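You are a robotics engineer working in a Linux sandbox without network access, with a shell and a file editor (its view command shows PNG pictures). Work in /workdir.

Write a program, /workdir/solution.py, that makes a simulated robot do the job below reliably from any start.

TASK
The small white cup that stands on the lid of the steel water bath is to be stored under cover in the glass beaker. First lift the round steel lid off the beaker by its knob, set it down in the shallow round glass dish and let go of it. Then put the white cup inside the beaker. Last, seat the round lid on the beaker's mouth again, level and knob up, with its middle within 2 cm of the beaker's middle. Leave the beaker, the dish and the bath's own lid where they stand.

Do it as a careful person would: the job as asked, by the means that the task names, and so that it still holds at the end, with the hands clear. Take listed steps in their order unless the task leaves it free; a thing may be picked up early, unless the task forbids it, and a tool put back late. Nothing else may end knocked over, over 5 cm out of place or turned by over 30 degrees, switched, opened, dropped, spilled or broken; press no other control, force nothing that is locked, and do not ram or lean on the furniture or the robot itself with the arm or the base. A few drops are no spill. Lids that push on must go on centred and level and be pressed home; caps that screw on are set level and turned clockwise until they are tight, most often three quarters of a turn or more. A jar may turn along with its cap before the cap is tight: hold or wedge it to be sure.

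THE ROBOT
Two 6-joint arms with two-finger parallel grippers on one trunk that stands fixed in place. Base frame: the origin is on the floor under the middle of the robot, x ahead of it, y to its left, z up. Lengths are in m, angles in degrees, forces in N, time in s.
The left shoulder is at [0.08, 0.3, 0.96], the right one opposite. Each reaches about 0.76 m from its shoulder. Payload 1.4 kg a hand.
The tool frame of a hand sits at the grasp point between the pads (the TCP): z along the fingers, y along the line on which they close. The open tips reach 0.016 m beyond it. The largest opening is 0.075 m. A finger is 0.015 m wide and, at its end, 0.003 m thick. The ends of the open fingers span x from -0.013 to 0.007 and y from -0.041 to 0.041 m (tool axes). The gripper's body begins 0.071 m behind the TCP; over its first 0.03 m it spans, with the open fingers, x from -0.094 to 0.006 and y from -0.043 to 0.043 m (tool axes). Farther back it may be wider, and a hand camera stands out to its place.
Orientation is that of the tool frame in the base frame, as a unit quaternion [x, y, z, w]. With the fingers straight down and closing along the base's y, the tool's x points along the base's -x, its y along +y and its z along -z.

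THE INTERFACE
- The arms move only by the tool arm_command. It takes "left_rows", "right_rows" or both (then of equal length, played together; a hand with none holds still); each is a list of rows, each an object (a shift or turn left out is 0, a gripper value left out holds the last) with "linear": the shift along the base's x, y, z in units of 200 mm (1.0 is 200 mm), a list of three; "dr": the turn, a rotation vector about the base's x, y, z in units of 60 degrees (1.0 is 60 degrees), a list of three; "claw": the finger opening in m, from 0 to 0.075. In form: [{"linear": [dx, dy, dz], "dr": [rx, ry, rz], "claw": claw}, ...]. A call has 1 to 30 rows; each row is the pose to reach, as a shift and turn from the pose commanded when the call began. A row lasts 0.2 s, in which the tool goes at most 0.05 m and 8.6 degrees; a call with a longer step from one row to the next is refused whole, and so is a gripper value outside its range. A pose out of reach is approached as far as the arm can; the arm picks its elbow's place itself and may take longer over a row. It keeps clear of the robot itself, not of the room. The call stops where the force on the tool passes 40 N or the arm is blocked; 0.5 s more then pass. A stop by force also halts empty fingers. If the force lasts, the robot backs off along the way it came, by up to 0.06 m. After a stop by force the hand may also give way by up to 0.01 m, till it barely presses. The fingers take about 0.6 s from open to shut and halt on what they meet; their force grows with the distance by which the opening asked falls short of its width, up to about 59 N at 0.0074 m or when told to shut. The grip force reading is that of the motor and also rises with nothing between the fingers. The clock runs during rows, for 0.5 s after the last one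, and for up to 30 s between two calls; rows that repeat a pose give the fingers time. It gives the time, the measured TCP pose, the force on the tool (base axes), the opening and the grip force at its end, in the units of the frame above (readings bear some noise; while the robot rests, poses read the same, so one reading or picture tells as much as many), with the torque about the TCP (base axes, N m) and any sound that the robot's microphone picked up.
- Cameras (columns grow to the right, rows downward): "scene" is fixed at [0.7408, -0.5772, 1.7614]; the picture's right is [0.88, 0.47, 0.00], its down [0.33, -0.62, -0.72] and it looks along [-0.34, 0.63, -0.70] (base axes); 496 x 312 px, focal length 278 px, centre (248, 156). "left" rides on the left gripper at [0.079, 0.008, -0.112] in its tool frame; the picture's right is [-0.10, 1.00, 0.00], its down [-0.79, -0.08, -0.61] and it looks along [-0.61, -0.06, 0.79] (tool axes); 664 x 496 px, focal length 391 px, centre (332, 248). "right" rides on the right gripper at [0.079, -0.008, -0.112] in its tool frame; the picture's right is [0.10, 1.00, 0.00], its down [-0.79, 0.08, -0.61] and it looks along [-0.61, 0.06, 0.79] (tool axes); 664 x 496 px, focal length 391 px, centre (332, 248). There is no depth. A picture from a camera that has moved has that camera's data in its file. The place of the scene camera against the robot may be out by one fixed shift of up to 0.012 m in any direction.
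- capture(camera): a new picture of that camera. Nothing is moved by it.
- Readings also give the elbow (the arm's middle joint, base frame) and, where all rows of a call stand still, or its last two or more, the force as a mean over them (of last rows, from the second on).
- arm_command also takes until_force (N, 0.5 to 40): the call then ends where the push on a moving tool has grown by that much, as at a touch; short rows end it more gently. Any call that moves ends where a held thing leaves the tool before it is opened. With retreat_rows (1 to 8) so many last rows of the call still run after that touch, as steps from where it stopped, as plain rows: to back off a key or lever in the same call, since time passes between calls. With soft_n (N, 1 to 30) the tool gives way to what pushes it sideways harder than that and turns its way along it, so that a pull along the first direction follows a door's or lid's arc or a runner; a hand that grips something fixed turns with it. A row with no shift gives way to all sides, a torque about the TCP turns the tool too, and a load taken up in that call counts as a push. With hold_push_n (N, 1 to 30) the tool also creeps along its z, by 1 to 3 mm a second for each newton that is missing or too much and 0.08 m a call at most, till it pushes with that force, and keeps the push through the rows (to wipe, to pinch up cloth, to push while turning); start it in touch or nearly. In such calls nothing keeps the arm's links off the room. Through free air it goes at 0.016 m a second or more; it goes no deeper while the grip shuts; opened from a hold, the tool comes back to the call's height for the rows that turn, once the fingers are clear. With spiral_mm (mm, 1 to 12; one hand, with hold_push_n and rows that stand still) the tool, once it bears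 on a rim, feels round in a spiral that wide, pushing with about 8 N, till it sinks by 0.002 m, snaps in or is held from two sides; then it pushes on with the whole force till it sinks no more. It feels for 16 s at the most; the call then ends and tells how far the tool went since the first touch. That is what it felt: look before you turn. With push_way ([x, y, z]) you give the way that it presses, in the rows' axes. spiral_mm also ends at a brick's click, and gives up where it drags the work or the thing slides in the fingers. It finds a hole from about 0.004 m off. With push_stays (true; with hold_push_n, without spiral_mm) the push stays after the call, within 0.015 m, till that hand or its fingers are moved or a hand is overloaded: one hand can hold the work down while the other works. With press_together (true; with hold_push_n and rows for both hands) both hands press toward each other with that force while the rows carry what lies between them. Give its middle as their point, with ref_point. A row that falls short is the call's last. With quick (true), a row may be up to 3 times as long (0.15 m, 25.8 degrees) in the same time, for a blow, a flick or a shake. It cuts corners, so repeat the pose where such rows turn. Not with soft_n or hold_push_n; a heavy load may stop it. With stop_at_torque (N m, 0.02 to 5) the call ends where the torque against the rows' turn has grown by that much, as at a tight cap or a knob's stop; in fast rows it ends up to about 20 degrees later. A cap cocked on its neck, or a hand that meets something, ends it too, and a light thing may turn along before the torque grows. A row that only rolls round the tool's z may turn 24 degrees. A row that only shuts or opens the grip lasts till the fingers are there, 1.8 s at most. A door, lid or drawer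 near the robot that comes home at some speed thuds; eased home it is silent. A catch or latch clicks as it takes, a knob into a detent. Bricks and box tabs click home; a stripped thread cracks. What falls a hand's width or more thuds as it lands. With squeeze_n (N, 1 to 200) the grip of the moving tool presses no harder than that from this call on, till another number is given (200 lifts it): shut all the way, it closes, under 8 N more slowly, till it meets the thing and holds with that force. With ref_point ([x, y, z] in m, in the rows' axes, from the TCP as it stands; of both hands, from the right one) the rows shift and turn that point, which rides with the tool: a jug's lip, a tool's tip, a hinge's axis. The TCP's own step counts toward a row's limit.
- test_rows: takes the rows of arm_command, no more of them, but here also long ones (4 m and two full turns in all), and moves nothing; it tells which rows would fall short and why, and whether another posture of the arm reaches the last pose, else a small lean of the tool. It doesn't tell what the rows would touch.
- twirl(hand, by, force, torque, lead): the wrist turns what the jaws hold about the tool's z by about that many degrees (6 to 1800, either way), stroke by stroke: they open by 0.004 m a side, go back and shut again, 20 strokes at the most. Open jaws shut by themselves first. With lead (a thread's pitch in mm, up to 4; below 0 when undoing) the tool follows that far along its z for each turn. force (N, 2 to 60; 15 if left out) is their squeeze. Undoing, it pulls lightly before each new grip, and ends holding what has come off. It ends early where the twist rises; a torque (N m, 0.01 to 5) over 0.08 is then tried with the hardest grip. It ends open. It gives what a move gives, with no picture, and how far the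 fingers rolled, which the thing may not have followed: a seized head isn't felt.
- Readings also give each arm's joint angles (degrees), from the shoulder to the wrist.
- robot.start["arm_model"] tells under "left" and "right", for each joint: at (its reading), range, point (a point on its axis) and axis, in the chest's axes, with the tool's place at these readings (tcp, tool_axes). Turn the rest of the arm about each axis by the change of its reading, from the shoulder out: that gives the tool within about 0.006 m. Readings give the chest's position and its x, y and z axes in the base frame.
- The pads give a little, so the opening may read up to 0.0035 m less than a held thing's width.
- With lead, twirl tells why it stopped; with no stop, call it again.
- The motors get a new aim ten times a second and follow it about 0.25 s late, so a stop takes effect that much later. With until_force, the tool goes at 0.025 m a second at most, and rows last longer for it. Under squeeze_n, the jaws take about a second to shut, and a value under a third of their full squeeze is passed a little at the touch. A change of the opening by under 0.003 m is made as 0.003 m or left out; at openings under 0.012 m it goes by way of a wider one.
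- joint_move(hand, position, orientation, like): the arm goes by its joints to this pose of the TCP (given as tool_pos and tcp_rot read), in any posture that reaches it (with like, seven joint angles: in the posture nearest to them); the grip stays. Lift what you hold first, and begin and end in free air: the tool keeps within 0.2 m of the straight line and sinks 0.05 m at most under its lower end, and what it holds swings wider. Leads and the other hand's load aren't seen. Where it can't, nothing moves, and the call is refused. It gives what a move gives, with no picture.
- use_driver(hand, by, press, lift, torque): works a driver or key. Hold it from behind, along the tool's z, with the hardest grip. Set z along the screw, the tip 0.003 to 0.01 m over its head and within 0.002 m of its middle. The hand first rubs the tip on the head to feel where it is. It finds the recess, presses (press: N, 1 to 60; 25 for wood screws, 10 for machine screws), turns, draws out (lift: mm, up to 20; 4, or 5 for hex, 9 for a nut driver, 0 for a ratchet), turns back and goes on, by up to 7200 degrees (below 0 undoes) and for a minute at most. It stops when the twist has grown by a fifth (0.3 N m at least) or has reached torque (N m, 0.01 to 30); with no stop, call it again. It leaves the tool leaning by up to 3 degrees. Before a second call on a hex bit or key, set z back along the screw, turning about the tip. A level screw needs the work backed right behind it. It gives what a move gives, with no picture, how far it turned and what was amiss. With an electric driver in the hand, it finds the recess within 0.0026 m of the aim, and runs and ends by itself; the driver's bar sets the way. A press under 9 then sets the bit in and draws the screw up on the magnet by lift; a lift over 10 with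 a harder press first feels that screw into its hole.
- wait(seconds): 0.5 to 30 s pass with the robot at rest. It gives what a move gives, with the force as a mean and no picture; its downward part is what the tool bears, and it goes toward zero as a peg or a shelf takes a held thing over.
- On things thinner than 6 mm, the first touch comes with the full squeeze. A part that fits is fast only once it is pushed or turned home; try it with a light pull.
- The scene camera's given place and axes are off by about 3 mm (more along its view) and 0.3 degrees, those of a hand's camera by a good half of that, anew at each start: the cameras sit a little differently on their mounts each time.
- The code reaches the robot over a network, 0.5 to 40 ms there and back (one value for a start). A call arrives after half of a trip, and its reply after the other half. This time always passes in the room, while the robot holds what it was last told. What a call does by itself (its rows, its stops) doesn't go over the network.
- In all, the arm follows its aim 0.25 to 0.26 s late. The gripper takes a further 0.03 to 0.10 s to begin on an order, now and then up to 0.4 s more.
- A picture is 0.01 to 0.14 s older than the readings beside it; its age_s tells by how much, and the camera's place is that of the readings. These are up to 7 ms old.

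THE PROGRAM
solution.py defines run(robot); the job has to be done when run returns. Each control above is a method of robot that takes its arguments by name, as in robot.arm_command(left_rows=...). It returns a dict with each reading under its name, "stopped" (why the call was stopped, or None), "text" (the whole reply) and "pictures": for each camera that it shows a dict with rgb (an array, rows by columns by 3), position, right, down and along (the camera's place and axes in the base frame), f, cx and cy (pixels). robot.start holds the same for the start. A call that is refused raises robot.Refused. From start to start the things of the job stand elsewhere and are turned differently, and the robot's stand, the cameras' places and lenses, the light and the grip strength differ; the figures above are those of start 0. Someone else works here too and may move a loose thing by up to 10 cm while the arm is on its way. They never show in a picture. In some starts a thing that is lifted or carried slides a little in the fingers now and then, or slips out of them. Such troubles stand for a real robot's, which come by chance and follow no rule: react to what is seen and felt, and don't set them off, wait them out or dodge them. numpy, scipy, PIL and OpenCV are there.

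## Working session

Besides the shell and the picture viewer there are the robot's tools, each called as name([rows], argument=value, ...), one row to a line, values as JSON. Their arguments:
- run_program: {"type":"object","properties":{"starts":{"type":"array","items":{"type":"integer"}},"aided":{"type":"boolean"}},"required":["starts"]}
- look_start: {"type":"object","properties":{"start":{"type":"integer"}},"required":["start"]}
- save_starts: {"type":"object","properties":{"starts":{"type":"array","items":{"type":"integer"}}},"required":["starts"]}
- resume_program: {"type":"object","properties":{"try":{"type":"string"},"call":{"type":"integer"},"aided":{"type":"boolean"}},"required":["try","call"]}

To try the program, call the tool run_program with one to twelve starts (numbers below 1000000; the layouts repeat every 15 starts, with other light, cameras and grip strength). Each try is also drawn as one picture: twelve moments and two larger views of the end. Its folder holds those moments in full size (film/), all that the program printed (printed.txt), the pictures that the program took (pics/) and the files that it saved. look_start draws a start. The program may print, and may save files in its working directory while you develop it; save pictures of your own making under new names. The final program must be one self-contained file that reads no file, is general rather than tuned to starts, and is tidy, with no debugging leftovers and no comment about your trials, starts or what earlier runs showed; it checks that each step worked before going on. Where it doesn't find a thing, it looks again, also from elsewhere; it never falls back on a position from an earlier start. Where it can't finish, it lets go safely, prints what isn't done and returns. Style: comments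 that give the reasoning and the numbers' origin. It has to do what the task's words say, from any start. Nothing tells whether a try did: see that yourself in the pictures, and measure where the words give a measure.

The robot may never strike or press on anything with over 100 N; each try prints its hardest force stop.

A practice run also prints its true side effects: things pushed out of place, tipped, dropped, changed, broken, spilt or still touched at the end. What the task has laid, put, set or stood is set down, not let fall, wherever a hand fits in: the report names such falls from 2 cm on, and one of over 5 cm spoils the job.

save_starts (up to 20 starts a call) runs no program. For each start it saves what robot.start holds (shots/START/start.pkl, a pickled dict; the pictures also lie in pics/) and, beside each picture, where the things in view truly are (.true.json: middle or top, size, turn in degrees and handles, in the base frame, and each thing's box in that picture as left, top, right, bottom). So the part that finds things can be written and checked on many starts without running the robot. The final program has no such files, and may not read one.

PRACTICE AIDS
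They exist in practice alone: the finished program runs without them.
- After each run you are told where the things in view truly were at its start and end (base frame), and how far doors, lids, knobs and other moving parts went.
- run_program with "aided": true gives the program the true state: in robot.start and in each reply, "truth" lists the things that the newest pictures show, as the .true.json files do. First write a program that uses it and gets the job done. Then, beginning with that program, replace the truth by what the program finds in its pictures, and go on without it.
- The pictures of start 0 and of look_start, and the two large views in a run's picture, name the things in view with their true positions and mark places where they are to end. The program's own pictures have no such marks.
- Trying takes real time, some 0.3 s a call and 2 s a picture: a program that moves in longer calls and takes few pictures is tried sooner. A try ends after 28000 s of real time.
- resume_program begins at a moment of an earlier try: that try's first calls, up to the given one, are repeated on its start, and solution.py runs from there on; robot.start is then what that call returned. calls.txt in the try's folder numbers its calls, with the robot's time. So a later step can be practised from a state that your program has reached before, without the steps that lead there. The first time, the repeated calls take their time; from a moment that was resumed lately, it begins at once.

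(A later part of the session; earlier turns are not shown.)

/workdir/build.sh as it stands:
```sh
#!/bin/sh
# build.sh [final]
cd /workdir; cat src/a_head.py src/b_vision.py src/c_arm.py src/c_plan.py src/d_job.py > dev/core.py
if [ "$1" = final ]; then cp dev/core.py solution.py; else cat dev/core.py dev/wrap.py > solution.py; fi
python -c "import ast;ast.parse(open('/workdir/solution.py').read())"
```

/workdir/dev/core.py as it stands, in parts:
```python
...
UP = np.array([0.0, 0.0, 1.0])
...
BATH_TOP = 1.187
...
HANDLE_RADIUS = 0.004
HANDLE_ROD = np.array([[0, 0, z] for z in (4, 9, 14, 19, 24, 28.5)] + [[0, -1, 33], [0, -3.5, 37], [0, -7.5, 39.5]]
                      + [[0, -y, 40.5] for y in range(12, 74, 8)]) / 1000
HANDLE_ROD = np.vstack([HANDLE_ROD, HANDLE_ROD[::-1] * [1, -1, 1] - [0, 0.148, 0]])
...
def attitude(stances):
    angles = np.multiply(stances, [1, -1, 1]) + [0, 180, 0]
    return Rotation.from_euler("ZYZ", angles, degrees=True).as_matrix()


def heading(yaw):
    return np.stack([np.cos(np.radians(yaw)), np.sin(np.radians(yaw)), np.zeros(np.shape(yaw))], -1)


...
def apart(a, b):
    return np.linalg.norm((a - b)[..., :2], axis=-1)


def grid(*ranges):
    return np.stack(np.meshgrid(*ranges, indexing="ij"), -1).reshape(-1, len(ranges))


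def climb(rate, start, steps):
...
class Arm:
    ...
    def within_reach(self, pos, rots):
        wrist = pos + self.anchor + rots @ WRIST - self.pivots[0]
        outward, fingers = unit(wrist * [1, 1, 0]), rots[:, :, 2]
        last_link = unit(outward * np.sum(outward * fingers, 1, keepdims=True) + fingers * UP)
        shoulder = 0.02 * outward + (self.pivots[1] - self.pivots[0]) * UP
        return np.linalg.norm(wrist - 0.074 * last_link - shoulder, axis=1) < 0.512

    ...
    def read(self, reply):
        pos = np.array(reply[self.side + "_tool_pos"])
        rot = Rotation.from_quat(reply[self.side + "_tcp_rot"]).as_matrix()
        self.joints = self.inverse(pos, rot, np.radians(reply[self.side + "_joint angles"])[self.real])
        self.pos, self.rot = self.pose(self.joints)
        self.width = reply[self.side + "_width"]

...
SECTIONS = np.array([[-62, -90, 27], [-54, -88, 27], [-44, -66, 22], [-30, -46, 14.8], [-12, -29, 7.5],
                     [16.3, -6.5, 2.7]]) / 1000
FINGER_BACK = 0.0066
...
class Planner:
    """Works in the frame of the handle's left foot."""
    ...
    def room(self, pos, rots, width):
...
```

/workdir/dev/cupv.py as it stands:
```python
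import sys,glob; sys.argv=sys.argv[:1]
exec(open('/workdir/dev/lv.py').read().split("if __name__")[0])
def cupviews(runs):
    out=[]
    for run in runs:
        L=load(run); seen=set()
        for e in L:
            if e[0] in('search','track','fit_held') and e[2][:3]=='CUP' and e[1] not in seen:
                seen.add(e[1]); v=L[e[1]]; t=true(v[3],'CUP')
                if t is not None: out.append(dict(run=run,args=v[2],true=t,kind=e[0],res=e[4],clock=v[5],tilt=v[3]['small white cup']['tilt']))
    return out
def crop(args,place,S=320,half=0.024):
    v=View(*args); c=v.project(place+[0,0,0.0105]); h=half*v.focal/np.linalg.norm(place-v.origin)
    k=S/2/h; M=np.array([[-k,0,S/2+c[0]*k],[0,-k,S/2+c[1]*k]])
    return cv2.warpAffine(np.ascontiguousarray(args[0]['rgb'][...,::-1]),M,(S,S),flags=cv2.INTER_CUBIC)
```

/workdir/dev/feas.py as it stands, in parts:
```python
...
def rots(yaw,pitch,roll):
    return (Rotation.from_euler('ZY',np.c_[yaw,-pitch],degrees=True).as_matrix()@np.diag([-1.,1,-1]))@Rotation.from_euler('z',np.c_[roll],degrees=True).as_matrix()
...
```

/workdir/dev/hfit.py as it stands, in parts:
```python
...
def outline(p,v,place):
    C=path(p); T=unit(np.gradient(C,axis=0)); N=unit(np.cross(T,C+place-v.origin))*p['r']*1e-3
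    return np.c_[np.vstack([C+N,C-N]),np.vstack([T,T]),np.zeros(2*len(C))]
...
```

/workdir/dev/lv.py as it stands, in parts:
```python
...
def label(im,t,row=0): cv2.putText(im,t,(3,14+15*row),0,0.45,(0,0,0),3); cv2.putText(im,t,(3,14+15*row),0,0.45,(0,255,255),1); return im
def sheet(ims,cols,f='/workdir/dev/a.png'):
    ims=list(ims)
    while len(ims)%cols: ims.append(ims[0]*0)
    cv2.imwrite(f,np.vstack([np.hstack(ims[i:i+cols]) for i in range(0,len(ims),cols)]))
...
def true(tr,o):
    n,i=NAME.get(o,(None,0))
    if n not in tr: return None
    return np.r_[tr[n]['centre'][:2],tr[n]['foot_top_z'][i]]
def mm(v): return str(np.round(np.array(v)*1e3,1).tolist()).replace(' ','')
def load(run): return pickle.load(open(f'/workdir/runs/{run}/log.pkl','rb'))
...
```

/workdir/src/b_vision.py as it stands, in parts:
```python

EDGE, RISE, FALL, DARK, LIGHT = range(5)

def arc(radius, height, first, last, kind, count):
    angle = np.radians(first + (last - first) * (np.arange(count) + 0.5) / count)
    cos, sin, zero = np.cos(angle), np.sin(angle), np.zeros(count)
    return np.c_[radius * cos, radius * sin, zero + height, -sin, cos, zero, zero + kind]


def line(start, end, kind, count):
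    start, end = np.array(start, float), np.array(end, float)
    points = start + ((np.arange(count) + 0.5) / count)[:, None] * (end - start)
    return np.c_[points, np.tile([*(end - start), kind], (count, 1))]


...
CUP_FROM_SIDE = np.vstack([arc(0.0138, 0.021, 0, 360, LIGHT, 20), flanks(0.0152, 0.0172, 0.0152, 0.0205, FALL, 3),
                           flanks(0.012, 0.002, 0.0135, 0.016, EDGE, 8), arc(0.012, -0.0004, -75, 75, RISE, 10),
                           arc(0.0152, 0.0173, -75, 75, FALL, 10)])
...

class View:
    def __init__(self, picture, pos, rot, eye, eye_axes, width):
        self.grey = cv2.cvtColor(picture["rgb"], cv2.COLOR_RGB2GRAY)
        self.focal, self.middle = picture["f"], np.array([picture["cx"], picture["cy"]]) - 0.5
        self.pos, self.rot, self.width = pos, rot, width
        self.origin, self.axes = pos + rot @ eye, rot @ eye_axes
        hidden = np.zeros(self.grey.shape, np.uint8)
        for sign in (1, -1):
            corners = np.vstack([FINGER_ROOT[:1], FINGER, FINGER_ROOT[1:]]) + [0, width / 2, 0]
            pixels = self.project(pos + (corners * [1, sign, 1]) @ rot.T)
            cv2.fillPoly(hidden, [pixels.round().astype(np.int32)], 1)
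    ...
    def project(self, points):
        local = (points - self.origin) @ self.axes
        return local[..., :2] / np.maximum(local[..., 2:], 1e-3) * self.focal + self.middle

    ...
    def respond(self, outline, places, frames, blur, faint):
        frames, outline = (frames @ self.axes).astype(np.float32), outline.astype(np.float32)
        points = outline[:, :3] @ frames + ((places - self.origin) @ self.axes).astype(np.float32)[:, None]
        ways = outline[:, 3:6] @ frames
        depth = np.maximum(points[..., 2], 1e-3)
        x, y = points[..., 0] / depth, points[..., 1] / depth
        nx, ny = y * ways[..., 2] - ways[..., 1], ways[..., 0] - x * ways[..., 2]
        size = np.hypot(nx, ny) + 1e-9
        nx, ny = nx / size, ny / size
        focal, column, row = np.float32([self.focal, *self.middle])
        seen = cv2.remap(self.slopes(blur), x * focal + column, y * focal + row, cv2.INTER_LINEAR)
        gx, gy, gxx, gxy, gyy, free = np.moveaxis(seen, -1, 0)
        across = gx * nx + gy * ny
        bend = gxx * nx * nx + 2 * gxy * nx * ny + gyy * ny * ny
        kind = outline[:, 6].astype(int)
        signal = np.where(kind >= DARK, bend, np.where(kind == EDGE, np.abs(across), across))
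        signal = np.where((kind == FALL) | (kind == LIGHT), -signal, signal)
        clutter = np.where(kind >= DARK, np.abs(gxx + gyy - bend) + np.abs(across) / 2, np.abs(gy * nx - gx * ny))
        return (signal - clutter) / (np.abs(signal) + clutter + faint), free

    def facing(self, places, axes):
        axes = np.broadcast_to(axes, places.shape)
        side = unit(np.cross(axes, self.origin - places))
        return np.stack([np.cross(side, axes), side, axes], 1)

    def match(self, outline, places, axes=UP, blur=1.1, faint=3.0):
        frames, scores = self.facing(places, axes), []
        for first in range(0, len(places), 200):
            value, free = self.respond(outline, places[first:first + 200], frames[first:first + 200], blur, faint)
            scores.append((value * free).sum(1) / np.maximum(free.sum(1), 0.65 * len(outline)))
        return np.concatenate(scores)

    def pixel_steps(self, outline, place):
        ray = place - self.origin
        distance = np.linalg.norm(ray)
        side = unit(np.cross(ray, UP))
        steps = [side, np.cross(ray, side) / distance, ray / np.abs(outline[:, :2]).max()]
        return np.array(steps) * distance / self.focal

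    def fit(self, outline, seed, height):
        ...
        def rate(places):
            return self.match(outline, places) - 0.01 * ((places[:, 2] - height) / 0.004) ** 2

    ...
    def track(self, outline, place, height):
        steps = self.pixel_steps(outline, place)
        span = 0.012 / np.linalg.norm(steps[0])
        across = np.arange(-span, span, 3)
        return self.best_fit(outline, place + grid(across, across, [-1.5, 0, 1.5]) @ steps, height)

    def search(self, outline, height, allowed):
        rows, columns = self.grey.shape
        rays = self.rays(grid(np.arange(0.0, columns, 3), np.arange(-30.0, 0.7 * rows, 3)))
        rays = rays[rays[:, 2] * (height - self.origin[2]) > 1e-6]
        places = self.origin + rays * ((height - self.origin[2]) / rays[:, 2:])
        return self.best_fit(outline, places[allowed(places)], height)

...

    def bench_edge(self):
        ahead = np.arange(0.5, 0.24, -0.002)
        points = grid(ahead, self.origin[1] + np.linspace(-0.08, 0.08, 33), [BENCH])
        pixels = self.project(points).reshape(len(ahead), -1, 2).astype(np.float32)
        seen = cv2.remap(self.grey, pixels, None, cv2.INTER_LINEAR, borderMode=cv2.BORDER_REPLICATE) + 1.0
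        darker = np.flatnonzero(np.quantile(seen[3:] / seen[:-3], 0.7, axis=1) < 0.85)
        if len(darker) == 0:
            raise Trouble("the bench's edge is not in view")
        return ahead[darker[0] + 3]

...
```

```bash
cd /workdir && cat > dev/pmap.py <<'E'
import pickle,sys,time
exec(open('/workdir/dev/core.py').read())
class R0: start=pickle.load(open('/workdir/shots/0/start.pkl','rb'))
l=Arm(R0,'left')
first=np.array([[.619,.335,1.187],[.569,.385,1.187],[.619,.235,1.187],[.569,.435,1.187]][int(sys.argv[1])]); foot=first+[-.024,-.035,0]
DX=(-10,0,10,20,30,40,50); past=float(sys.argv[3])
def best(c,yaw):
    P=Planner(l,foot,c); out=(-1,'')
    for width in (0.,.075):
        for h in (.008,.012,.017):
            st=grid([yaw],np.arange(58,91,2),[-10,0,10,20,30,40,50,60,75,90,105]); rots=attitude(st); along=heading(yaw+90)
            tips=grid([SECTIONS[-1,1],FINGER_BACK],[-width/2-.0027]+[.0027]*(width==0),[.0163])
            holds=tips[np.argmax((along-UP)@rots@tips.T,1)]
            pos=P.cup+past*heading(yaw)-.0145*along+h*UP-np.einsum('nij,nj->ni',rots,holds)
            r=np.where(l.within_reach(foot+pos,rots),P.room(pos,rots,width),-1); i=r.argmax()
            out=max(out,(r[i],'%d/%d%s'%(*st[i,1:],'o' if width else '')))
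    return out
for yaw in eval(sys.argv[2]):
    print('yaw',yaw,' '.join('%-12d'%d for d in DX))
    for dy in (0,-10,-20,-30,-40,-55,-75):
        print('%4d  '%dy+' '.join('%-12s'%('%.0f %s'%(r*1e3,s) if r>-.004 else '.') for r,s in (best(first+np.r_[dx,dy,0]/1e3,yaw) for dx in DX)),flush=True)
E
(python dev/pmap.py 0 "(-50,-35,-20)" 0.003 > dev/g0.txt &  python dev/pmap.py 0 "(-8,5,20,35)" 0.003 > dev/g1.txt; wait); cat dev/g0.txt dev/g1.txt
```

```text
yaw -50 -10          0            10           20           30           40           50          
   0  11 90/0      12 88/10     15 84/20     14 82/30     14 72/90     11 80/60     10 80/75    
 -10  3 90/0       7 90/10      10 84/10     13 84/20     10 82/30     11 80/50     9 80/50     
 -20  -3 90/-10o   2 90/0       6 90/10      10 84/10     12 82/20     10 82/30     6 84/30     
 -30  -3 76/40     -4 90/-10    1 90/0       6 82/10      9 82/10      12 84/20     12 84/20    
 -40  3 72/90o     -4 84/60o    .            -1 90/0      3 88/0       7 84/0       10 86/10    
 -55  10 74/75o    4 82/90o     -2 86/60o    .            .            .            .           
 -75  12 74/60o    9 80/75o     7 82/75o     2 82/75o     .            .            .           
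yaw -35 -10          0            10           20           30           40           50          
   0  15 90/0o     17 90/0      18 76/10     18 74/20     17 74/30     17 78/30     14 76/40    
 -10  9 90/0o      8 90/0o      12 86/0      14 76/10     16 84/10     17 78/20     15 76/30    
 -20  1 84/-10o    4 90/-10o    3 84/0       6 78/0       8 76/10      10 78/10     11 80/10    
 -30  -2 68/90     -4 90/-10o   -3 90/-10o   -3 76/0      -2 76/10     0 78/10      1 80/10     
 -40  7 70/90o     1 74/90o     .            .            .            .            .           
 -55  14 72/75o    10 74/90o    7 76/90o     2 82/90o     -4 78/75o    .            .           
 -75  15 68/75o    12 74/75o    10 70/75o    8 76/90o     6 82/90o     3 84/90o     -3 88/90o   
yaw -20 -10          0            10           20           30           40           50          
   0  17 90/0o     18 90/0o     14 88/-10o   13 70/20     13 72/20     12 74/20     6 80/20     
 -10  8 90/0o      9 90/0o      11 90/0o     6 90/0o      3 72/20      3 72/20      2 74/20     
 -20  -1 88/-10o   0 78/-10o    1 90/0o      1 90/0o      .            .            .           
 -30  1 70/90      -2 84/75o    .            .            .            .            .           
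 -40  10 70/90o    7 76/90o     4 82/90o     0 80/90o     -3 82/75o    .            .           
 -55  14 70/90o    12 72/90o    11 70/90o    8 72/90o     7 74/90o     4 76/90o     2 84/90o    
 -75  14 70/90o    12 72/90o    10 70/90o    9 72/90o     7 74/90o     6 74/90o     2 84/90o    
yaw -8 -10          0            10           20           30           40           50          
   0  14 84/0o     12 88/10o    11 90/10o    8 90/10o     3 86/0o      1 90/0o      .           
 -10  5 88/0o      5 80/0o      1 86/10o     -1 90/10o    .            .            .           
 -20  -4 82/-10o   -4 86/-10o   .            .            .            .            .           
 -30  4 74/90o     2 76/90o     1 78/90o     -1 78/90o    -2 80/90o    -3 80/75o    .           
 -40  12 72/90o    11 70/90o    9 72/90o     7 74/90o     6 78/90o     4 76/90o     1 84/90o    
 -55  14 70/90o    12 72/90o    11 70/90o    10 72/90o    7 76/90o     6 74/90o     2 84/90o    
 -75  14 70/90o    12 72/90o    11 70/90o    10 72/90o    7 76/90o     6 74/90o     1 84/90o    
yaw 5 -10          0            10           20           30           40           50          
   0  11 88/0o     8 84/0o      3 68/-10o    -0 70/-10o   .            .            .           
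 -10  2 90/-10o    -1 84/-10o   -4 68/-10o   -4 68/-10o   .            .            .           
 -20  -3 84/60o    -2 68/75o    -1 76/90o    -1 80/90o    0 86/90o     .            .           
 -30  7 70/90o     8 72/90o     7 76/90o     6 76/90o     -0 86/90o    .            .           
 -40  13 72/90o    11 74/90o    10 72/90o    7 80/90o     0 86/90o     .            .           
 -55  13 72/90o    11 74/90o    10 72/90o    7 80/90o     -0 86/90o    .            .           
 -75  13 72/90o    11 74/90o    10 72/90o    6 78/90o     -2 88/90o    .            .           
yaw 20 -10          0            10           20           30           40           50          
   0  4 90/0o      -1 66/-10o   -4 68/-10o   -3 68/-10o   .            .            .           
 -10  -3 88/-10o   .            .            -4 68/-10o   .            .            .           
 -20  1 72/90o     -2 88/90o    .            .            .            .            .           
 -30  6 80/90o     -1 86/90o    .            .            .            .            .           
 -40  7 80/90o     -1 86/90o    .            .            .            .            .           
 -55  7 80/90o     -2 86/90o    .            .            .            .            .           
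 -75  7 80/90o     -3 88/90o    .            .            .            .            .           
yaw 35 -10          0            10           20           30           40           50          
   0  .            .            .            .            .            .            .           
 -10  .            .            .            .            .            .            .           
 -20  .            .            .            .            .            .            .           
 -30  .            .            .            -4 88/50o    .            .            .           
 -40  .            .            .            .            .            .            .           
 -55  .            .            .            .            .            .            .           
 -75  .            .            .            .            .            .            .           
```

```bash
cd /workdir && python - <<'E'
s=open('src/b_vision.py').read()
s=s.replace("return np.c_[radius * cos, radius * sin, zero + height, -sin, cos, zero, zero + kind]","return np.c_[radius * cos, radius * sin, zero + height, -sin, cos, zero, zero + kind, zero]")
s=s.replace("np.tile([*(end - start), kind], (count, 1))]","np.tile([*(end - start), kind, 0], (count, 1))]")
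s=s.replace("""

class View:""","""HANDLE = np.vstack([np.c_[HANDLE_ROD, np.gradient(HANDLE_ROD, axis=0), np.tile([EDGE, side], (len(HANDLE_ROD), 1))]
                    for side in (0.0036, -0.0036)])


class View:""")
s=s.replace("""        focal, column, row = np.float32([self.focal, *self.middle])
""","""        x, y = x + nx * outline[:, 7] / depth, y + ny * outline[:, 7] / depth
        focal, column, row = np.float32([self.focal, *self.middle])
""")
s=s.replace("""        frames, scores = self.facing(places, axes), []
""","""        frames = np.tile(np.eye(3), (len(places), 1, 1)) if outline is HANDLE else self.facing(places, axes)
        scores = []
""")
s=s.replace("""    def bench_edge(self):""","""    def hide_rod(self, points, radius):
        width = 2 * radius * self.focal / np.linalg.norm(points[0] - self.origin)
        cv2.polylines(self.free, [self.project(points).round().astype(np.int32)], False, 0, int(width) + 2)
        self.filtered = {}

    def bench_edge(self):""")
open('src/b_vision.py','w').write(s)
E
./build.sh; cat > dev/tmp.py <<'E'
exec(open('/workdir/dev/cupv.py').read())
import time
for run in sys_runs if 0 else ['008_start1','009_start8','009_start12','010_start15','010_start35','010_start41','011_start1','013_start1','014_start45','014_start53','014_start54']:
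    L=load(run); seen=set(); c0=None
    for e in L:
        if e[0] in('search','track') and e[2][:3]=='CUP' and e[1] not in seen:
            seen.add(e[1]); v=L[e[1]]; t=true(v[3],'CUP'); w=View(*v[2])
            if c0 is None: c0=t
            if w.origin[2]>1.215 and w.origin[1]>0.1:
                t0=time.time()
                f,s=max((w.search(HANDLE,BATH_TOP+dz,lambda P:(P[:,0]>.45)&(P[:,0]<.7)) for dz in (-.008,-.004,0,.004,.008)),key=lambda r:r[1]); t1=time.time()-t0
                f,s=w.track(HANDLE,f,BATH_TOP)
                ef=f-c0-[-.024,-.035,0]
                w.hide_rod(f+HANDLE_ROD,HANDLE_RADIUS)
                c,s2=w.search(CUP_FROM_SIDE,f[2],lambda P:(np.abs(P-f-[.01,-.02,0])<[.1,.1,1]).all(1))
                print(run[4:],'H%.0f d%.0f'%((w.origin[2]-1.187)*1e3,apart(w.origin,t)*1e3),'%.2f'%s,mm(ef),'| cup',mm((t-c0)[:2].round(3)),'%.2f'%s2,mm(c-t-ef),'%.1fs'%t1)
E
python dev/tmp.py
```

```text
start1 H107 d423 0.47 [-8.7,6.2,3.2] | cup [0.0,0.0] 0.33 [8.3,-4.0,-0.4] 0.9s
start1 H105 d416 0.49 [-3.6,-0.1,1.8] | cup [0.0,0.0] 0.34 [4.4,-0.9,0.1] 0.8s
start1 H55 d277 0.59 [5.0,2.1,0.6] | cup [0.0,0.0] 0.40 [-5.8,1.0,1.3] 1.0s
start1 H45 d200 0.60 [31.6,-8.0,1.5] | cup [0.0,0.0] 0.41 [-32.5,8.6,0.5] 1.2s
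start8 H113 d427 0.52 [10.3,-1.4,-1.4] | cup [0.0,0.0] 0.42 [-14.0,3.1,4.0] 0.8s
start8 H111 d424 0.49 [14.3,-5.9,-3.7] | cup [0.0,0.0] 0.40 [-15.4,4.7,4.9] 1.2s
start8 H58 d284 0.58 [4.7,3.0,0.2] | cup [0.0,0.0] 0.40 [-6.8,-0.4,1.2] 1.1s
start8 H36 d252 0.69 [14.2,1.0,0.7] | cup [46.0,-38.0] 0.42 [-14.6,4.4,0.7] 1.2s
start12 H110 d378 0.55 [-4.0,4.7,-0.0] | cup [0.0,0.0] 0.42 [3.9,-2.0,-0.0] 1.0s
start12 H115 d367 0.54 [7.4,-5.4,-1.9] | cup [0.0,0.0] 0.44 [-4.3,4.3,1.5] 1.0s
start12 H70 d280 0.55 [-1.1,2.1,0.6] | cup [0.0,0.0] 0.46 [0.8,-1.4,-0.2] 1.0s
start12 H53 d201 0.59 [15.9,-1.2,-3.8] | cup [0.0,0.0] 0.44 [-15.7,3.8,3.9] 1.0s
start15 H77 d351 0.54 [2.4,2.5,0.8] | cup [0.0,0.0] 0.42 [2.1,-0.3,0.9] 1.1s
start15 H65 d267 0.54 [2.6,-0.2,1.5] | cup [0.0,0.0] 0.43 [2.6,-0.4,0.3] 1.3s
start15 H34 d181 0.61 [32.7,-7.1,0.8] | cup [0.0,0.0] 0.43 [-29.6,5.5,1.3] 1.1s
start35 H76 d323 0.40 [173.8,-331.6,11.1] | cup [0.0,0.0] 0.08 [-10.7,-141.9,7.3] 0.8s
start35 H69 d273 0.52 [-2.0,-3.1,-1.2] | cup [0.0,0.0] 0.45 [-2.8,-1.0,2.5] 0.9s
start35 H45 d194 0.59 [10.9,-6.1,-0.9] | cup [0.0,0.0] 0.43 [-13.6,1.3,2.7] 1.2s
start35 H70 d327 0.54 [0.3,-5.3,-0.5] | cup [45.0,-66.0] 0.44 [-7.0,2.9,1.9] 1.0s
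start41 H77 d307 0.50 [-77.8,284.9,-0.0] | cup [0.0,0.0] 0.07 [47.5,-115.5,5.4] 0.9s
start41 H95 d364 0.54 [-9.5,5.9,0.6] | cup [0.0,0.0] 0.37 [1.3,-4.9,0.7] 0.8s
start41 H69 d276 0.46 [100.6,-75.2,-9.0] | cup [0.0,0.0] 0.19 [117.5,-126.6,-1.8] 1.0s
start41 H53 d233 0.65 [8.6,2.7,-2.6] | cup [24.0,-57.0] 0.35 [-7.1,0.2,2.9] 1.1s
start41 H97 d408 0.56 [-3.0,4.7,-0.2] | cup [31.0,-76.0] 0.31 [2.3,-1.5,0.2] 0.8s
start41 H78 d355 0.44 [64.6,-50.9,-7.5] | cup [31.0,-76.0] 0.33 [-58.4,52.8,7.0] 0.9s
start41 H66 d272 0.58 [1.7,2.7,0.4] | cup [31.0,-76.0] 0.38 [-0.6,-0.8,0.3] 0.8s
start41 H39 d188 0.58 [-6.0,2.5,0.7] | cup [31.0,-76.0] 0.43 [8.1,-0.0,0.7] 1.1s
start1 H77 d352 0.52 [0.9,3.4,-1.3] | cup [0.0,0.0] 0.33 [-1.2,-0.0,1.7] 0.9s
start1 H96 d419 0.46 [-8.1,1.3,-0.3] | cup [0.0,0.0] 0.36 [7.2,-3.3,0.0] 0.8s
start1 H76 d266 0.54 [10.1,-8.1,-1.9] | cup [0.0,0.0] 0.47 [-8.3,6.8,2.5] 0.8s
start1 H48 d175 0.57 [4.7,-0.6,-1.1] | cup [0.0,0.0] 0.55 [-2.0,2.0,1.9] 0.7s
start1 H78 d250 0.56 [0.7,0.2,0.3] | cup [-12.0,0.0] 0.41 [2.2,-0.9,0.1] 0.7s
start1 H51 d176 0.58 [4.6,0.8,-1.2] | cup [-12.0,0.0] 0.52 [-3.5,1.4,2.0] 0.9s
start1 H76 d258 0.54 [-1.5,0.6,0.9] | cup [-5.0,-3.0] 0.51 [2.2,-1.7,-0.1] 0.9s
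start1 H52 d175 0.58 [2.9,2.8,-1.5] | cup [-5.0,-3.0] 0.53 [-0.8,-1.2,2.4] 0.6s
start1 H77 d258 0.57 [0.2,0.6,-0.4] | cup [-8.0,1.0] 0.47 [0.7,-1.2,0.9] 0.6s
start1 H148 d163 0.25 [82.1,-61.0,-8.5] | cup [-8.0,1.0] 0.07 [-103.2,11.4,1.3] 0.8s
start1 H78 d256 0.57 [11.7,-6.0,-1.6] | cup [-9.0,1.0] 0.51 [-8.1,7.1,2.0] 0.7s
start1 H79 d352 0.49 [-11.1,9.6,0.2] | cup [0.0,0.0] 0.35 [17.9,-5.7,-1.5] 0.9s
start1 H95 d420 0.49 [-0.6,-1.1,-1.7] | cup [0.0,0.0] 0.30 [0.3,-0.1,0.7] 0.7s
```

```bash
cd /workdir && python - <<'E'
s=open('src/b_vision.py').read()
s=s.replace("if outline is HANDLE else","if axes is None else")
s=s.replace("""    def hide_rod(self, points, radius):
        width = 2 * radius * self.focal / np.linalg.norm(points[0] - self.origin)
        cv2.polylines(self.free, [self.project(points).round().astype(np.int32)], False, 0, int(width) + 2)
        self.filtered = {}
""","""    def fit_handle(self, near, span):
        def rater(blur):
            def rate(places):
                return self.match(HANDLE, places, None, blur) - 0.04 * np.sum(((places - near) / span) ** 2, 1)
            return rate

        trials = near + grid(*[np.arange(-far, far, step) for far, step in zip(span, (0.004, 0.002, 0.002))])
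        seeds = trials[np.argsort(-rater(1.8)(trials))[:8]]
        steps = self.pixel_steps(HANDLE, seeds[0])
        foot, score = max((climb(rater(1.1), seed, steps) for seed in seeds), key=lambda found: found[1])
        width = 2 * HANDLE_RADIUS * self.focal / np.linalg.norm(foot - self.origin)
        cv2.polylines(self.free, [self.project(foot + HANDLE_ROD).round().astype(np.int32)], False, 0, int(width) + 2)
        self.filtered = {}
        return foot, score
""")
s=s.replace("""HANDLE = np.vstack([np.c_[HANDLE_ROD, np.gradient(HANDLE_ROD, axis=0), np.tile([EDGE, side], (len(HANDLE_ROD), 1))]
                    for side in (0.0036, -0.0036)])
""","""HANDLE = np.c_[HANDLE_ROD, np.gradient(HANDLE_ROD, axis=0)][np.r_[:10, 13, 20, 24:34]]
HANDLE = np.vstack([np.c_[HANDLE, np.tile([EDGE, side], (len(HANDLE), 1))] for side in (0.0036, -0.0036)])
""")
open('src/b_vision.py','w').write(s)
E
./build.sh; cat > dev/htest.py <<'E'
exec(open('/workdir/dev/cupv.py').read())
import time
rng=np.random.default_rng(0)
for run in ['008_start1','009_start8','009_start12','009_start7','009_start13','010_start15','010_start35','010_start41','011_start1','013_start1']:
    L=load(run); seen=set(); c0=None
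    for e in L:
        if e[0] in('search','track') and e[2][:3]=='CUP' and e[1] not in seen:
            seen.add(e[1]); v=L[e[1]]; t=true(v[3],'CUP'); w=View(*v[2])
            if c0 is None: c0=t
            if w.origin[2]>1.215 and w.origin[1]>0.1:
                t0=time.time(); tf=c0+[-.024,-.035,0]
                f,s=w.fit_handle(np.array([.57,.3,BATH_TOP]),[.08,.16,.012]); t1=time.time()-t0
                w=View(*v[2]); f2,s1=w.fit_handle(tf+rng.normal(0,.003,3),[.012]*3)
                ef=f2-tf
                c,s2=w.search(CUP_FROM_SIDE,f2[2],lambda P:(np.abs(P-f2-[.01,-.02,0])<[.1,.1,1]).all(1))
                print(run[9:],'H%.0f d%.0f'%((w.origin[2]-1.187)*1e3,apart(w.origin,t)*1e3),'%.2f'%s,mm(f-tf) if np.linalg.norm(f-f2)>.002 else '=','%.2f'%s1,mm(ef),'| cup',mm((t-c0)[:2].round(3)) if apart(t,c0)>.002 else '','%.2f'%s2,mm(c-t-ef))
print(t1)
E
python dev/htest.py
```

```text
1 H107 d423 0.49 [-9.2,6.1,4.6] 0.46 [-7.1,5.6,4.3] | cup  0.33 [3.9,-3.7,-0.9]
1 H105 d416 0.49 = 0.49 [-3.5,-0.1,1.6] | cup  0.34 [5.3,-0.7,0.2]
1 H55 d277 0.51 [5.0,2.1,0.8] 0.50 [-0.6,2.9,1.0] | cup  0.40 [-1.0,0.0,1.0]
1 H45 d200 0.48 [32.4,-8.3,1.8] 0.44 [-0.4,1.3,0.7] | cup  0.41 [-0.9,-0.6,1.3]
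8 H113 d427 0.47 [9.9,-1.0,-1.7] 0.44 [-3.4,4.4,0.9] | cup  0.43 [-1.2,-2.6,1.9]
8 H111 d424 0.48 [-0.5,-0.4,-0.9] 0.48 [-2.3,0.5,0.3] | cup  0.42 [-3.1,-2.0,1.8]
8 H58 d284 0.51 = 0.51 [4.7,2.9,0.2] | cup  0.40 [-7.1,-0.3,1.2]
8 H36 d252 0.55 [-2.2,4.4,0.4] 0.55 [8.9,2.1,-1.3] | cup [46.0,-38.0] 0.42 [-10.8,3.5,2.8]
12 H110 d378 0.53 = 0.53 [-2.6,4.0,-0.3] | cup  0.42 [3.4,-1.4,0.1]
12 H115 d367 0.50 = 0.50 [-1.3,-0.3,0.7] | cup  0.44 [5.3,-0.8,-1.3]
12 H70 d280 0.45 [7.5,0.6,0.7] 0.42 [-2.5,2.0,-0.3] | cup  0.46 [2.3,-1.4,0.7]
12 H53 d201 0.48 [31.5,-5.2,-1.2] 0.43 [-1.3,4.1,-2.4] | cup  0.45 [1.6,-1.5,2.5]
7 H98 d425 0.47 [6.0,2.5,-3.4] 0.46 [5.4,2.9,-0.8] | cup  0.30 [-16.4,2.4,2.2]
7 H98 d413 0.46 = 0.47 [4.9,-0.7,-2.4] | cup  0.31 [-9.7,0.5,3.5]
13 H109 d388 0.52 = 0.52 [-3.8,0.3,-0.9] | cup  0.30 [-3.0,-3.3,1.7]
13 H107 d395 0.50 [-14.6,-0.5,1.3] 0.47 [-2.8,-0.1,-0.7] | cup  0.06 [88.7,-19.6,-1.1]
15 H77 d351 0.51 = 0.50 [-0.2,3.8,0.8] | cup  0.42 [4.9,-1.7,0.9]
15 H65 d267 0.47 = 0.46 [2.5,-0.1,1.5] | cup  0.43 [2.8,-0.5,0.3]
15 H34 d181 0.51 [49.1,-15.1,5.6] 0.43 [-6.0,2.7,1.4] | cup  0.43 [8.6,-4.2,0.8]
35 H76 d323 0.38 = 0.40 [-1.5,-3.1,-1.2] | cup  0.38 [0.7,-1.4,0.4]
35 H69 d273 0.41 [-3.3,-0.0,-1.2] 0.44 [-1.0,-1.8,-1.7] | cup  0.45 [-3.9,-2.3,2.9]
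35 H45 d194 0.47 [31.8,-13.7,-2.4] 0.47 [5.9,-5.6,-0.6] | cup  0.43 [-7.8,0.8,2.3]
35 H70 d327 0.38 [8.3,-11.8,-1.2] 0.39 [-0.0,-5.3,-0.4] | cup [45.0,-66.0] 0.44 [-6.0,2.6,1.7]
41 H77 d307 0.30 [23.1,-44.0,-5.5] 0.37 [-0.3,4.3,-0.6] | cup  0.37 [-4.3,-0.1,1.8]
41 H95 d364 0.44 = 0.42 [-3.9,2.6,-1.1] | cup  0.37 [6.2,-2.7,0.1]
41 H69 d276 0.45 [2.5,3.0,-1.5] 0.44 [1.4,3.5,0.1] | cup  0.41 [-5.2,-1.6,0.9]
41 H53 d233 0.53 [31.8,-1.9,-3.6] 0.51 [4.9,3.7,-2.2] | cup [24.0,-57.0] 0.35 [-2.3,-1.3,2.3]
41 H97 d408 0.49 = 0.49 [-0.5,3.4,-0.3] | cup [31.0,-76.0] 0.31 [2.1,-0.8,-0.1]
41 H78 d355 0.35 [3.0,6.6,2.8] 0.37 [-7.6,9.2,4.4] | cup [31.0,-76.0] 0.30 [8.8,-4.8,-4.0]
41 H66 d272 0.54 = 0.54 [1.7,2.7,0.3] | cup [31.0,-76.0] 0.38 [-0.5,-0.7,0.3]
41 H39 d188 0.57 = 0.57 [2.1,4.1,1.0] | cup [31.0,-76.0] 0.43 [0.1,-1.6,0.4]
1 H77 d352 0.51 = 0.51 [0.2,3.5,-1.3] | cup  0.33 [2.6,0.1,1.2]
1 H96 d419 0.46 = 0.46 [-3.7,-0.5,-2.4] | cup  0.36 [6.0,-1.3,1.4]
1 H76 d266 0.52 = 0.51 [-0.8,0.2,0.5] | cup  0.48 [2.7,-1.4,-0.0]
1 H48 d175 0.56 = 0.55 [4.4,-0.1,-1.1] | cup  0.55 [-0.1,0.7,1.6]
1 H78 d250 0.50 = 0.50 [-0.1,0.7,0.6] | cup [-12.0,0.0] 0.41 [2.6,-1.4,-0.2]
1 H51 d176 0.56 [4.0,1.4,0.3] 0.50 [3.0,3.8,-1.5] | cup [-12.0,0.0] 0.52 [-1.8,-1.8,2.3]
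1 H76 d258 0.50 = 0.51 [-0.5,0.5,0.8] | cup [-5.0,-3.0] 0.51 [1.4,-1.5,-0.0]
1 H52 d175 0.57 = 0.56 [3.6,2.0,-1.7] | cup [-5.0,-3.0] 0.53 [-2.1,0.1,2.6]
1 H77 d258 0.53 = 0.53 [0.1,0.7,-0.3] | cup [-8.0,1.0] 0.47 [0.8,-1.4,0.8]
1 H148 d163 0.36 [-3.5,12.8,2.5] 0.33 [-0.7,9.7,-0.9] | cup [-8.0,1.0] 0.41 [-0.9,-4.0,5.5]
1 H78 d256 0.52 = 0.51 [1.0,2.1,1.0] | cup [-9.0,1.0] 0.52 [1.6,-1.1,-0.4]
1 H79 d352 0.46 [3.8,2.4,-2.2] 0.45 [1.5,3.3,-1.7] | cup  0.35 [4.8,0.5,0.5]
1 H95 d420 0.51 = 0.51 [-0.9,-1.3,-1.2] | cup  0.30 [0.3,-0.0,0.3]
0.9599118232727051
```

```bash
cd /workdir && cat > dev/hv3.py <<'E'
exec(open('/workdir/dev/cupv.py').read())
def hviews(runs):
    S=[]
    for run in runs:
        L=load(run); seen=set(); c0=None
        for e in L:
            if e[0] in('search','track') and e[2][:3]=='CUP' and e[1] not in seen:
                seen.add(e[1]); v=L[e[1]]; t=true(v[3],'CUP'); w=View(*v[2])
                if c0 is None: c0=t
                if w.origin[2]>1.215 and w.origin[1]>0.1: S.append(dict(run=run,args=v[2],cup=t,foot=c0+[-.024,-.035,0]))
    return S
RUNS=['008_start1','009_start8','009_start12','009_start7','009_start13','010_start15','010_start35','010_start41','011_start1','013_start1']
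def legcrop(args,f,dy,S=(190,330)):
    v=View(*args); c=v.project(f+[0,dy,.022]); k=S[1]/(0.062*v.focal/np.linalg.norm(f+[0,dy,0]-v.origin))
    M=np.array([[-k,0,S[0]/2+c[0]*k],[0,-k,S[1]/2+c[1]*k]]); o=cv2.warpAffine(np.ascontiguousarray(args[0]['rgb'][...,::-1]),M,S,flags=cv2.INTER_CUBIC)
    for u in v.project(f+HANDLE_ROD)@M[:,:2].T+M[:,2]: cv2.circle(o,(int(u[0]*16),int(u[1]*16)),22,(0,0,255),-1,cv2.LINE_AA,4)
    return o
if __name__=='__main__':
    S=hviews(RUNS); ims=[]
    for i in (2,6,7,10,17,20,22,29):
        s=S[i]; f,_=View(*s['args']).fit_handle(s['foot'],[.012]*3)
        ims+=[label(legcrop(s['args'],f,0),s['run'][9:]+mm((f-s['foot']).round(3))),legcrop(s['args'],f,-.148)]
    sheet(ims,8)
E
python dev/hv3.py
```

```text
(no output)
```

View /workdir/dev/a.png

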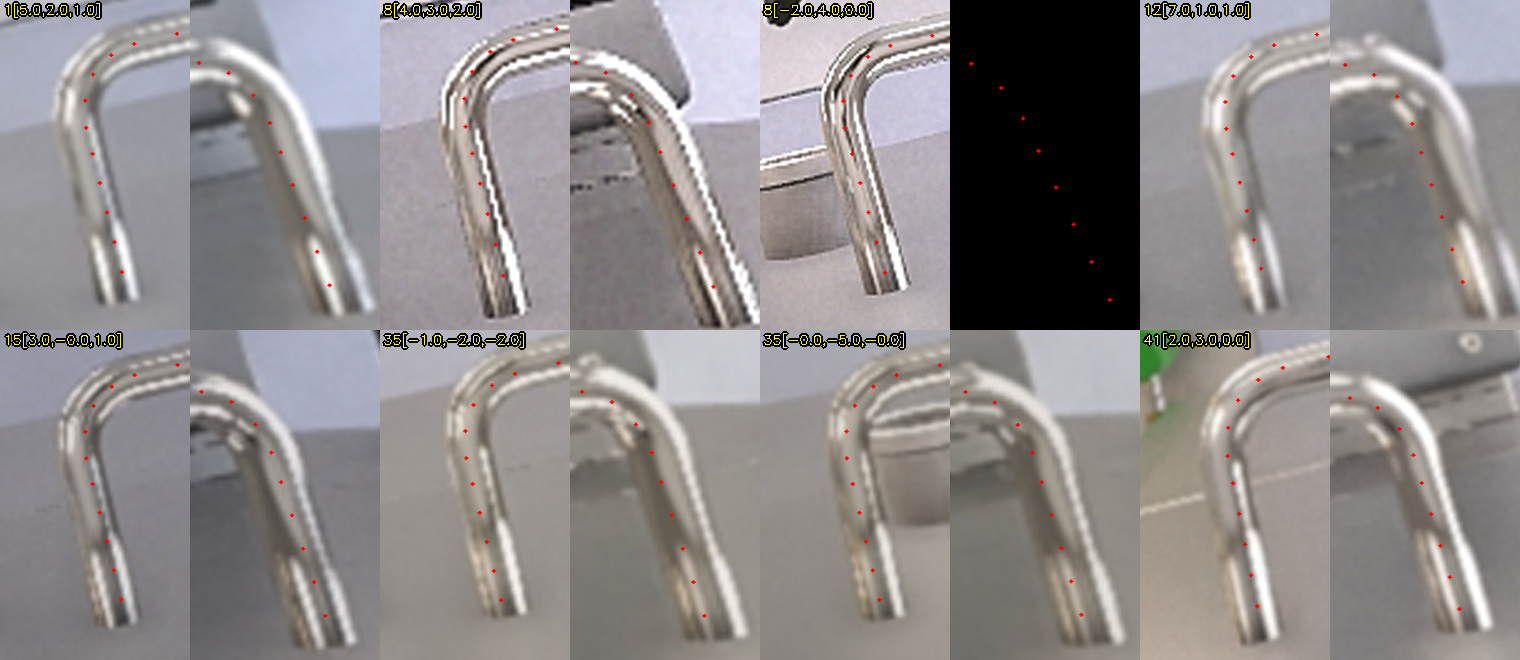

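```bash
cd /workdir && python - <<'E'
s=open('src/b_vision.py').read()
s=s.replace("EDGE, RISE, FALL, DARK, LIGHT = range(5)","EDGE, CALM, RISE, FALL, DARK, LIGHT = range(6)")
s=s.replace("""        x, y = x + nx * outline[:, 7] / depth, y + ny * outline[:, 7] / depth
""","""        aside = outline[:, 7] / depth * np.hypot(1, x * nx + y * ny)
        x, y = x + nx * aside, y + ny * aside
""")
s=s.replace("np.where(kind == EDGE, np.abs(across), across))","np.where(kind <= CALM, np.abs(across), across))")
s=s.replace("""        return (signal - clutter) / (np.abs(signal) + clutter + faint), free
""","""        value = (signal - clutter) / (np.abs(signal) + clutter + faint)
        return np.where(kind == CALM, -np.maximum(value, 0), value), free
""")
open('src/b_vision.py','w').write(s)
E
./build.sh; cat > dev/tmp.py <<'E'
__name__='x'; exec(open('/workdir/dev/hv3.py').read())
S=hviews(RUNS); S=[s for s in S if apart(View(*s['args']).origin,s['cup'])<.37]
H0=np.c_[HANDLE_ROD, np.gradient(HANDLE_ROD, axis=0)][np.r_[:10, 13, 20, 24:34]]
def mk(parts): return np.vstack([np.c_[H0,np.tile([k,sg*o*1e-3],(len(H0),1))] for k,o in parts for sg in (1,-1)])
for parts in ([(EDGE,3.6)],[(EDGE,3.9)],[(EDGE,3.8),(CALM,6)],[(EDGE,3.5),(CALM,6)],[(EDGE,3.6),(CALM,5.5)],[(EDGE,3.6),(CALM,7)],[(EDGE,3.7),(EDGE,2),(CALM,6)]):
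    HANDLE=mk(parts); rng=np.random.default_rng(0); E=[]
    for s in S:
        w=View(*s['args']); c,_=w.fit(CUP_FROM_SIDE,w.track(CUP_FROM_SIDE,s['cup'],BATH_TOP)[0],BATH_TOP) if 'c' not in s else (s['c'],0); s['c']=c
        f,sc=w.fit_handle(s['foot']+rng.normal(0,.003,3),[.015,.015,.012]); E.append(np.r_[(f-s['foot'])*1e3,(f-s['foot']-c+s['cup'])*1e3,sc])
    E=np.array(E); print(parts,E.mean(0).round(2).tolist(),E.std(0).round(2).tolist()); print('   ',E[:,0].round().astype(int).tolist())
print([int(round((s['c']-s['cup'])[0]*1e3)) for s in S])
E
python dev/tmp.py
```

```text
[(0, 3.6)] [0.43, 1.56, -0.33, -0.72, 0.98, -1.13, 0.47] [3.27, 3.29, 1.22, 4.94, 2.04, 1.3, 0.06]
    [3, -7, 3, -5, -1, 0, -1, 0, 4, 6, -2, -1, 6, -1, -3, -4, 3, 6, -5, 2, -1, 0, -1, 5, 1, 4, 1, 4, 0, -3, 1, 1]
[(0, 3.9)] [0.44, 2.19, 0.04, -0.71, 1.61, -0.76, 0.46] [3.33, 3.06, 1.21, 4.46, 1.9, 1.28, 0.05]
    [2, 0, 2, 10, -1, 0, -2, 3, 7, -2, -1, -3, 1, -1, 3, -5, 2, -1, -5, 0, -7, 1, 1, 4, 0, 4, 0, 3, 1, -3, 1, 2]
[(0, 3.8), (1, 6)] [0.24, 1.77, 0.0, -0.91, 1.19, -0.8, 0.18] [2.44, 2.62, 0.99, 4.55, 1.56, 1.44, 0.03]
    [1, -3, 2, -2, -2, -2, -2, 2, 3, -3, -1, -2, 3, -2, 4, 1, 0, 0, -2, 1, -7, 2, 1, 4, 0, 3, 2, 3, 0, 1, 2, 2]
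[(0, 3.5), (1, 6)] [0.26, 1.65, 0.0, -0.89, 1.08, -0.8, 0.18] [2.29, 2.57, 1.07, 4.41, 1.63, 1.2, 0.03]
    [3, 1, 3, -2, -2, -2, -3, 0, 4, -2, -2, -2, 0, -2, 5, -3, 0, -2, -3, 2, 2, 1, -1, 4, 0, 4, 1, 3, 0, 0, 1, 1]
[(0, 3.6), (1, 5.5)] [-0.26, 1.89, 0.05, -1.41, 1.31, -0.74, 0.16] [2.49, 2.61, 1.34, 4.6, 1.61, 1.49, 0.04]
    [3, -3, 1, -4, -3, -2, -5, -1, 2, -4, -1, -2, -1, -2, 5, -2, 0, -1, -3, 0, 1, 0, -1, 4, 0, 4, 1, 4, 1, 0, 1, 1]
[(0, 3.6), (1, 7)] [0.05, 1.95, 0.12, -1.1, 1.37, -0.67, 0.19] [3.2, 2.89, 1.2, 5.2, 1.46, 1.51, 0.03]
    [0, -3, 3, -2, -2, -2, -4, 0, 4, -4, -2, -1, -1, -1, 5, -1, 2, 5, -12, 1, -1, 0, -1, 4, 1, 4, 1, 4, 0, 2, 1, 2]
[(0, 3.7), (0, 2), (1, 6)] [0.01, 1.84, -0.04, -1.14, 1.26, -0.84, 0.25] [4.05, 3.2, 1.19, 5.67, 2.05, 1.59, 0.04]
    [1, 1, 2, 0, -2, -6, -1, 4, 4, -3, -3, 2, -1, -1, 5, -12, 0, 2, -14, 1, 0, 1, 1, 4, 1, 5, 1, 5, 0, 2, 2, 0]
[-2, -1, -1, 5, 6, 0, 0, 4, 5, 3, -1, -5, -3, 12, -6, 1, -4, -2, 4, 2, 2, 0, 2, 3, 3, 1, 1, 2, 1, -2, 2, 6]
```

```bash
cd /workdir && python - <<'E'
s=open('src/b_vision.py').read()
s=s.replace("""HANDLE = np.vstack([np.c_[HANDLE, np.tile([EDGE, side], (len(HANDLE), 1))] for side in (0.0036, -0.0036)])
""","""HANDLE = np.vstack([np.c_[HANDLE, np.tile([kind, sign * aside], (len(HANDLE), 1))]
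                    for kind, aside in ((EDGE, 0.0036), (CALM, 0.006)) for sign in (1, -1)])
""")
s=s.replace("None, blur) - 0.04 * np.sum","None, blur) - 0.02 * np.sum")
s=s.replace("""        self.filtered = {}

    def project""","""        self.filtered, self.height_doubt = {}, 0.004

    def project""")
s=s.replace("((places[:, 2] - height) / 0.004) ** 2","((places[:, 2] - height) / self.height_doubt) ** 2")
open('src/b_vision.py','w').write(s)
E
./build.sh; cat > dev/tmp.py <<'E'
__name__='x'; exec(open('/workdir/dev/hv3.py').read())
S=hviews(RUNS); S=[s for s in S if apart(View(*s['args']).origin,s['cup'])<.37]
for s in S:
    w=s['w']=View(*s['args']); s['f'],sc=w.fit_handle(s['foot'],[.015,.015,.012])
    f,s['sc']=View(*s['args']).fit_handle(np.array([.57,.3,BATH_TOP]),[.08,.16,.012]); s['far']=np.linalg.norm(f-s['f'])
print([(round(s['far']*1e3),round(float(s['sc']),2)) for s in S])
for doubt,dz in ((.004,0),(.001,0),(.001,.001),(.0005,.001),(.0005,.0005),(.00025,.0008)):
    E=[]
    for s in S:
        w=s['w']; w.height_doubt=doubt; c,sc=w.track(CUP_FROM_SIDE,s['cup']+s['f']-s['foot'],s['f'][2]+dz); E.append(np.r_[(c-s['cup']-s['f']+s['foot'])*1e3,sc])
    E=np.array(E); print(doubt,dz,E.mean(0).round(2).tolist(),E.std(0).round(2).tolist()); print('   ',E[:,0].round().astype(int).tolist())
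E
python dev/tmp.py
```

```text
[(2, 0.16), (3, 0.19), (0, 0.18), (0, 0.24), (0, 0.17), (8, 0.15), (2, 0.18), (0, 0.18), (1, 0.19), (1, 0.19), (0, 0.15), (0, 0.17), (0, 0.2), (0, 0.17), (33, 0.08), (0, 0.12), (1, 0.17), (5, 0.2), (0, 0.14), (0, 0.23), (1, 0.24), (0, 0.19), (0, 0.2), (0, 0.23), (1, 0.19), (0, 0.22), (0, 0.2), (1, 0.23), (0, 0.21), (3, 0.16), (0, 0.21), (2, 0.17)]
0.004 0 [-0.25, -0.71, 1.02, 0.43] [3.3, 1.92, 0.87, 0.06]
    [-3, -1, -5, 1, 0, -5, 6, 3, 1, 7, 0, -2, -7, -3, -8, -3, -3, 3, 2, 0, 0, 1, 3, 0, 4, -2, -1, -1, 0, 0, 2, 2]
0.001 0 [1.4, -0.88, 0.67, 0.42] [3.18, 1.92, 0.62, 0.06]
    [-1, 0, -4, 3, 0, -4, 6, 6, 2, 7, 2, 1, -6, -1, 1, -1, -1, 4, 7, 1, 1, 7, 3, 0, 3, -2, 0, 0, 0, 2, 1, 6]
0.001 0.001 [-0.78, -0.75, 1.1, 0.42] [3.13, 2.02, 0.54, 0.06]
    [-3, -1, -5, 1, -3, -6, 6, 2, 0, 7, 0, 0, -6, -3, -6, -4, -5, 2, 2, -1, 0, 3, 2, 0, -3, -3, -1, -1, -1, 2, 0, 2]
0.0005 0.001 [-0.66, -0.84, 1.06, 0.42] [3.19, 2.11, 0.31, 0.05]
    [-4, -1, -5, 3, -3, -7, 6, 2, -2, 7, -1, 2, -5, -3, -4, -4, -4, 2, 2, -1, 0, 3, 1, 0, -3, -3, -3, 1, -1, 3, -2, 3]
0.0005 0.0005 [1.0, -0.96, 0.73, 0.41] [3.21, 2.09, 0.37, 0.06]
    [-1, 1, -3, 3, -1, -5, 7, 4, 0, 8, 0, 4, -4, -1, 1, -3, -3, 4, 4, 0, 1, 6, 3, 1, -1, -2, -1, 2, 0, 3, 0, 6]
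0.00025 0.0008 [0.44, -0.99, 0.86, 0.41] [3.43, 2.17, 0.15, 0.06]
    [-4, 1, -4, 5, -3, -7, 6, 3, -1, 8, -1, 5, 0, -2, 0, -3, -3, 3, 3, -1, 1, 4, 1, 1, -2, -3, -2, 4, -1, 4, -2, 3]
```

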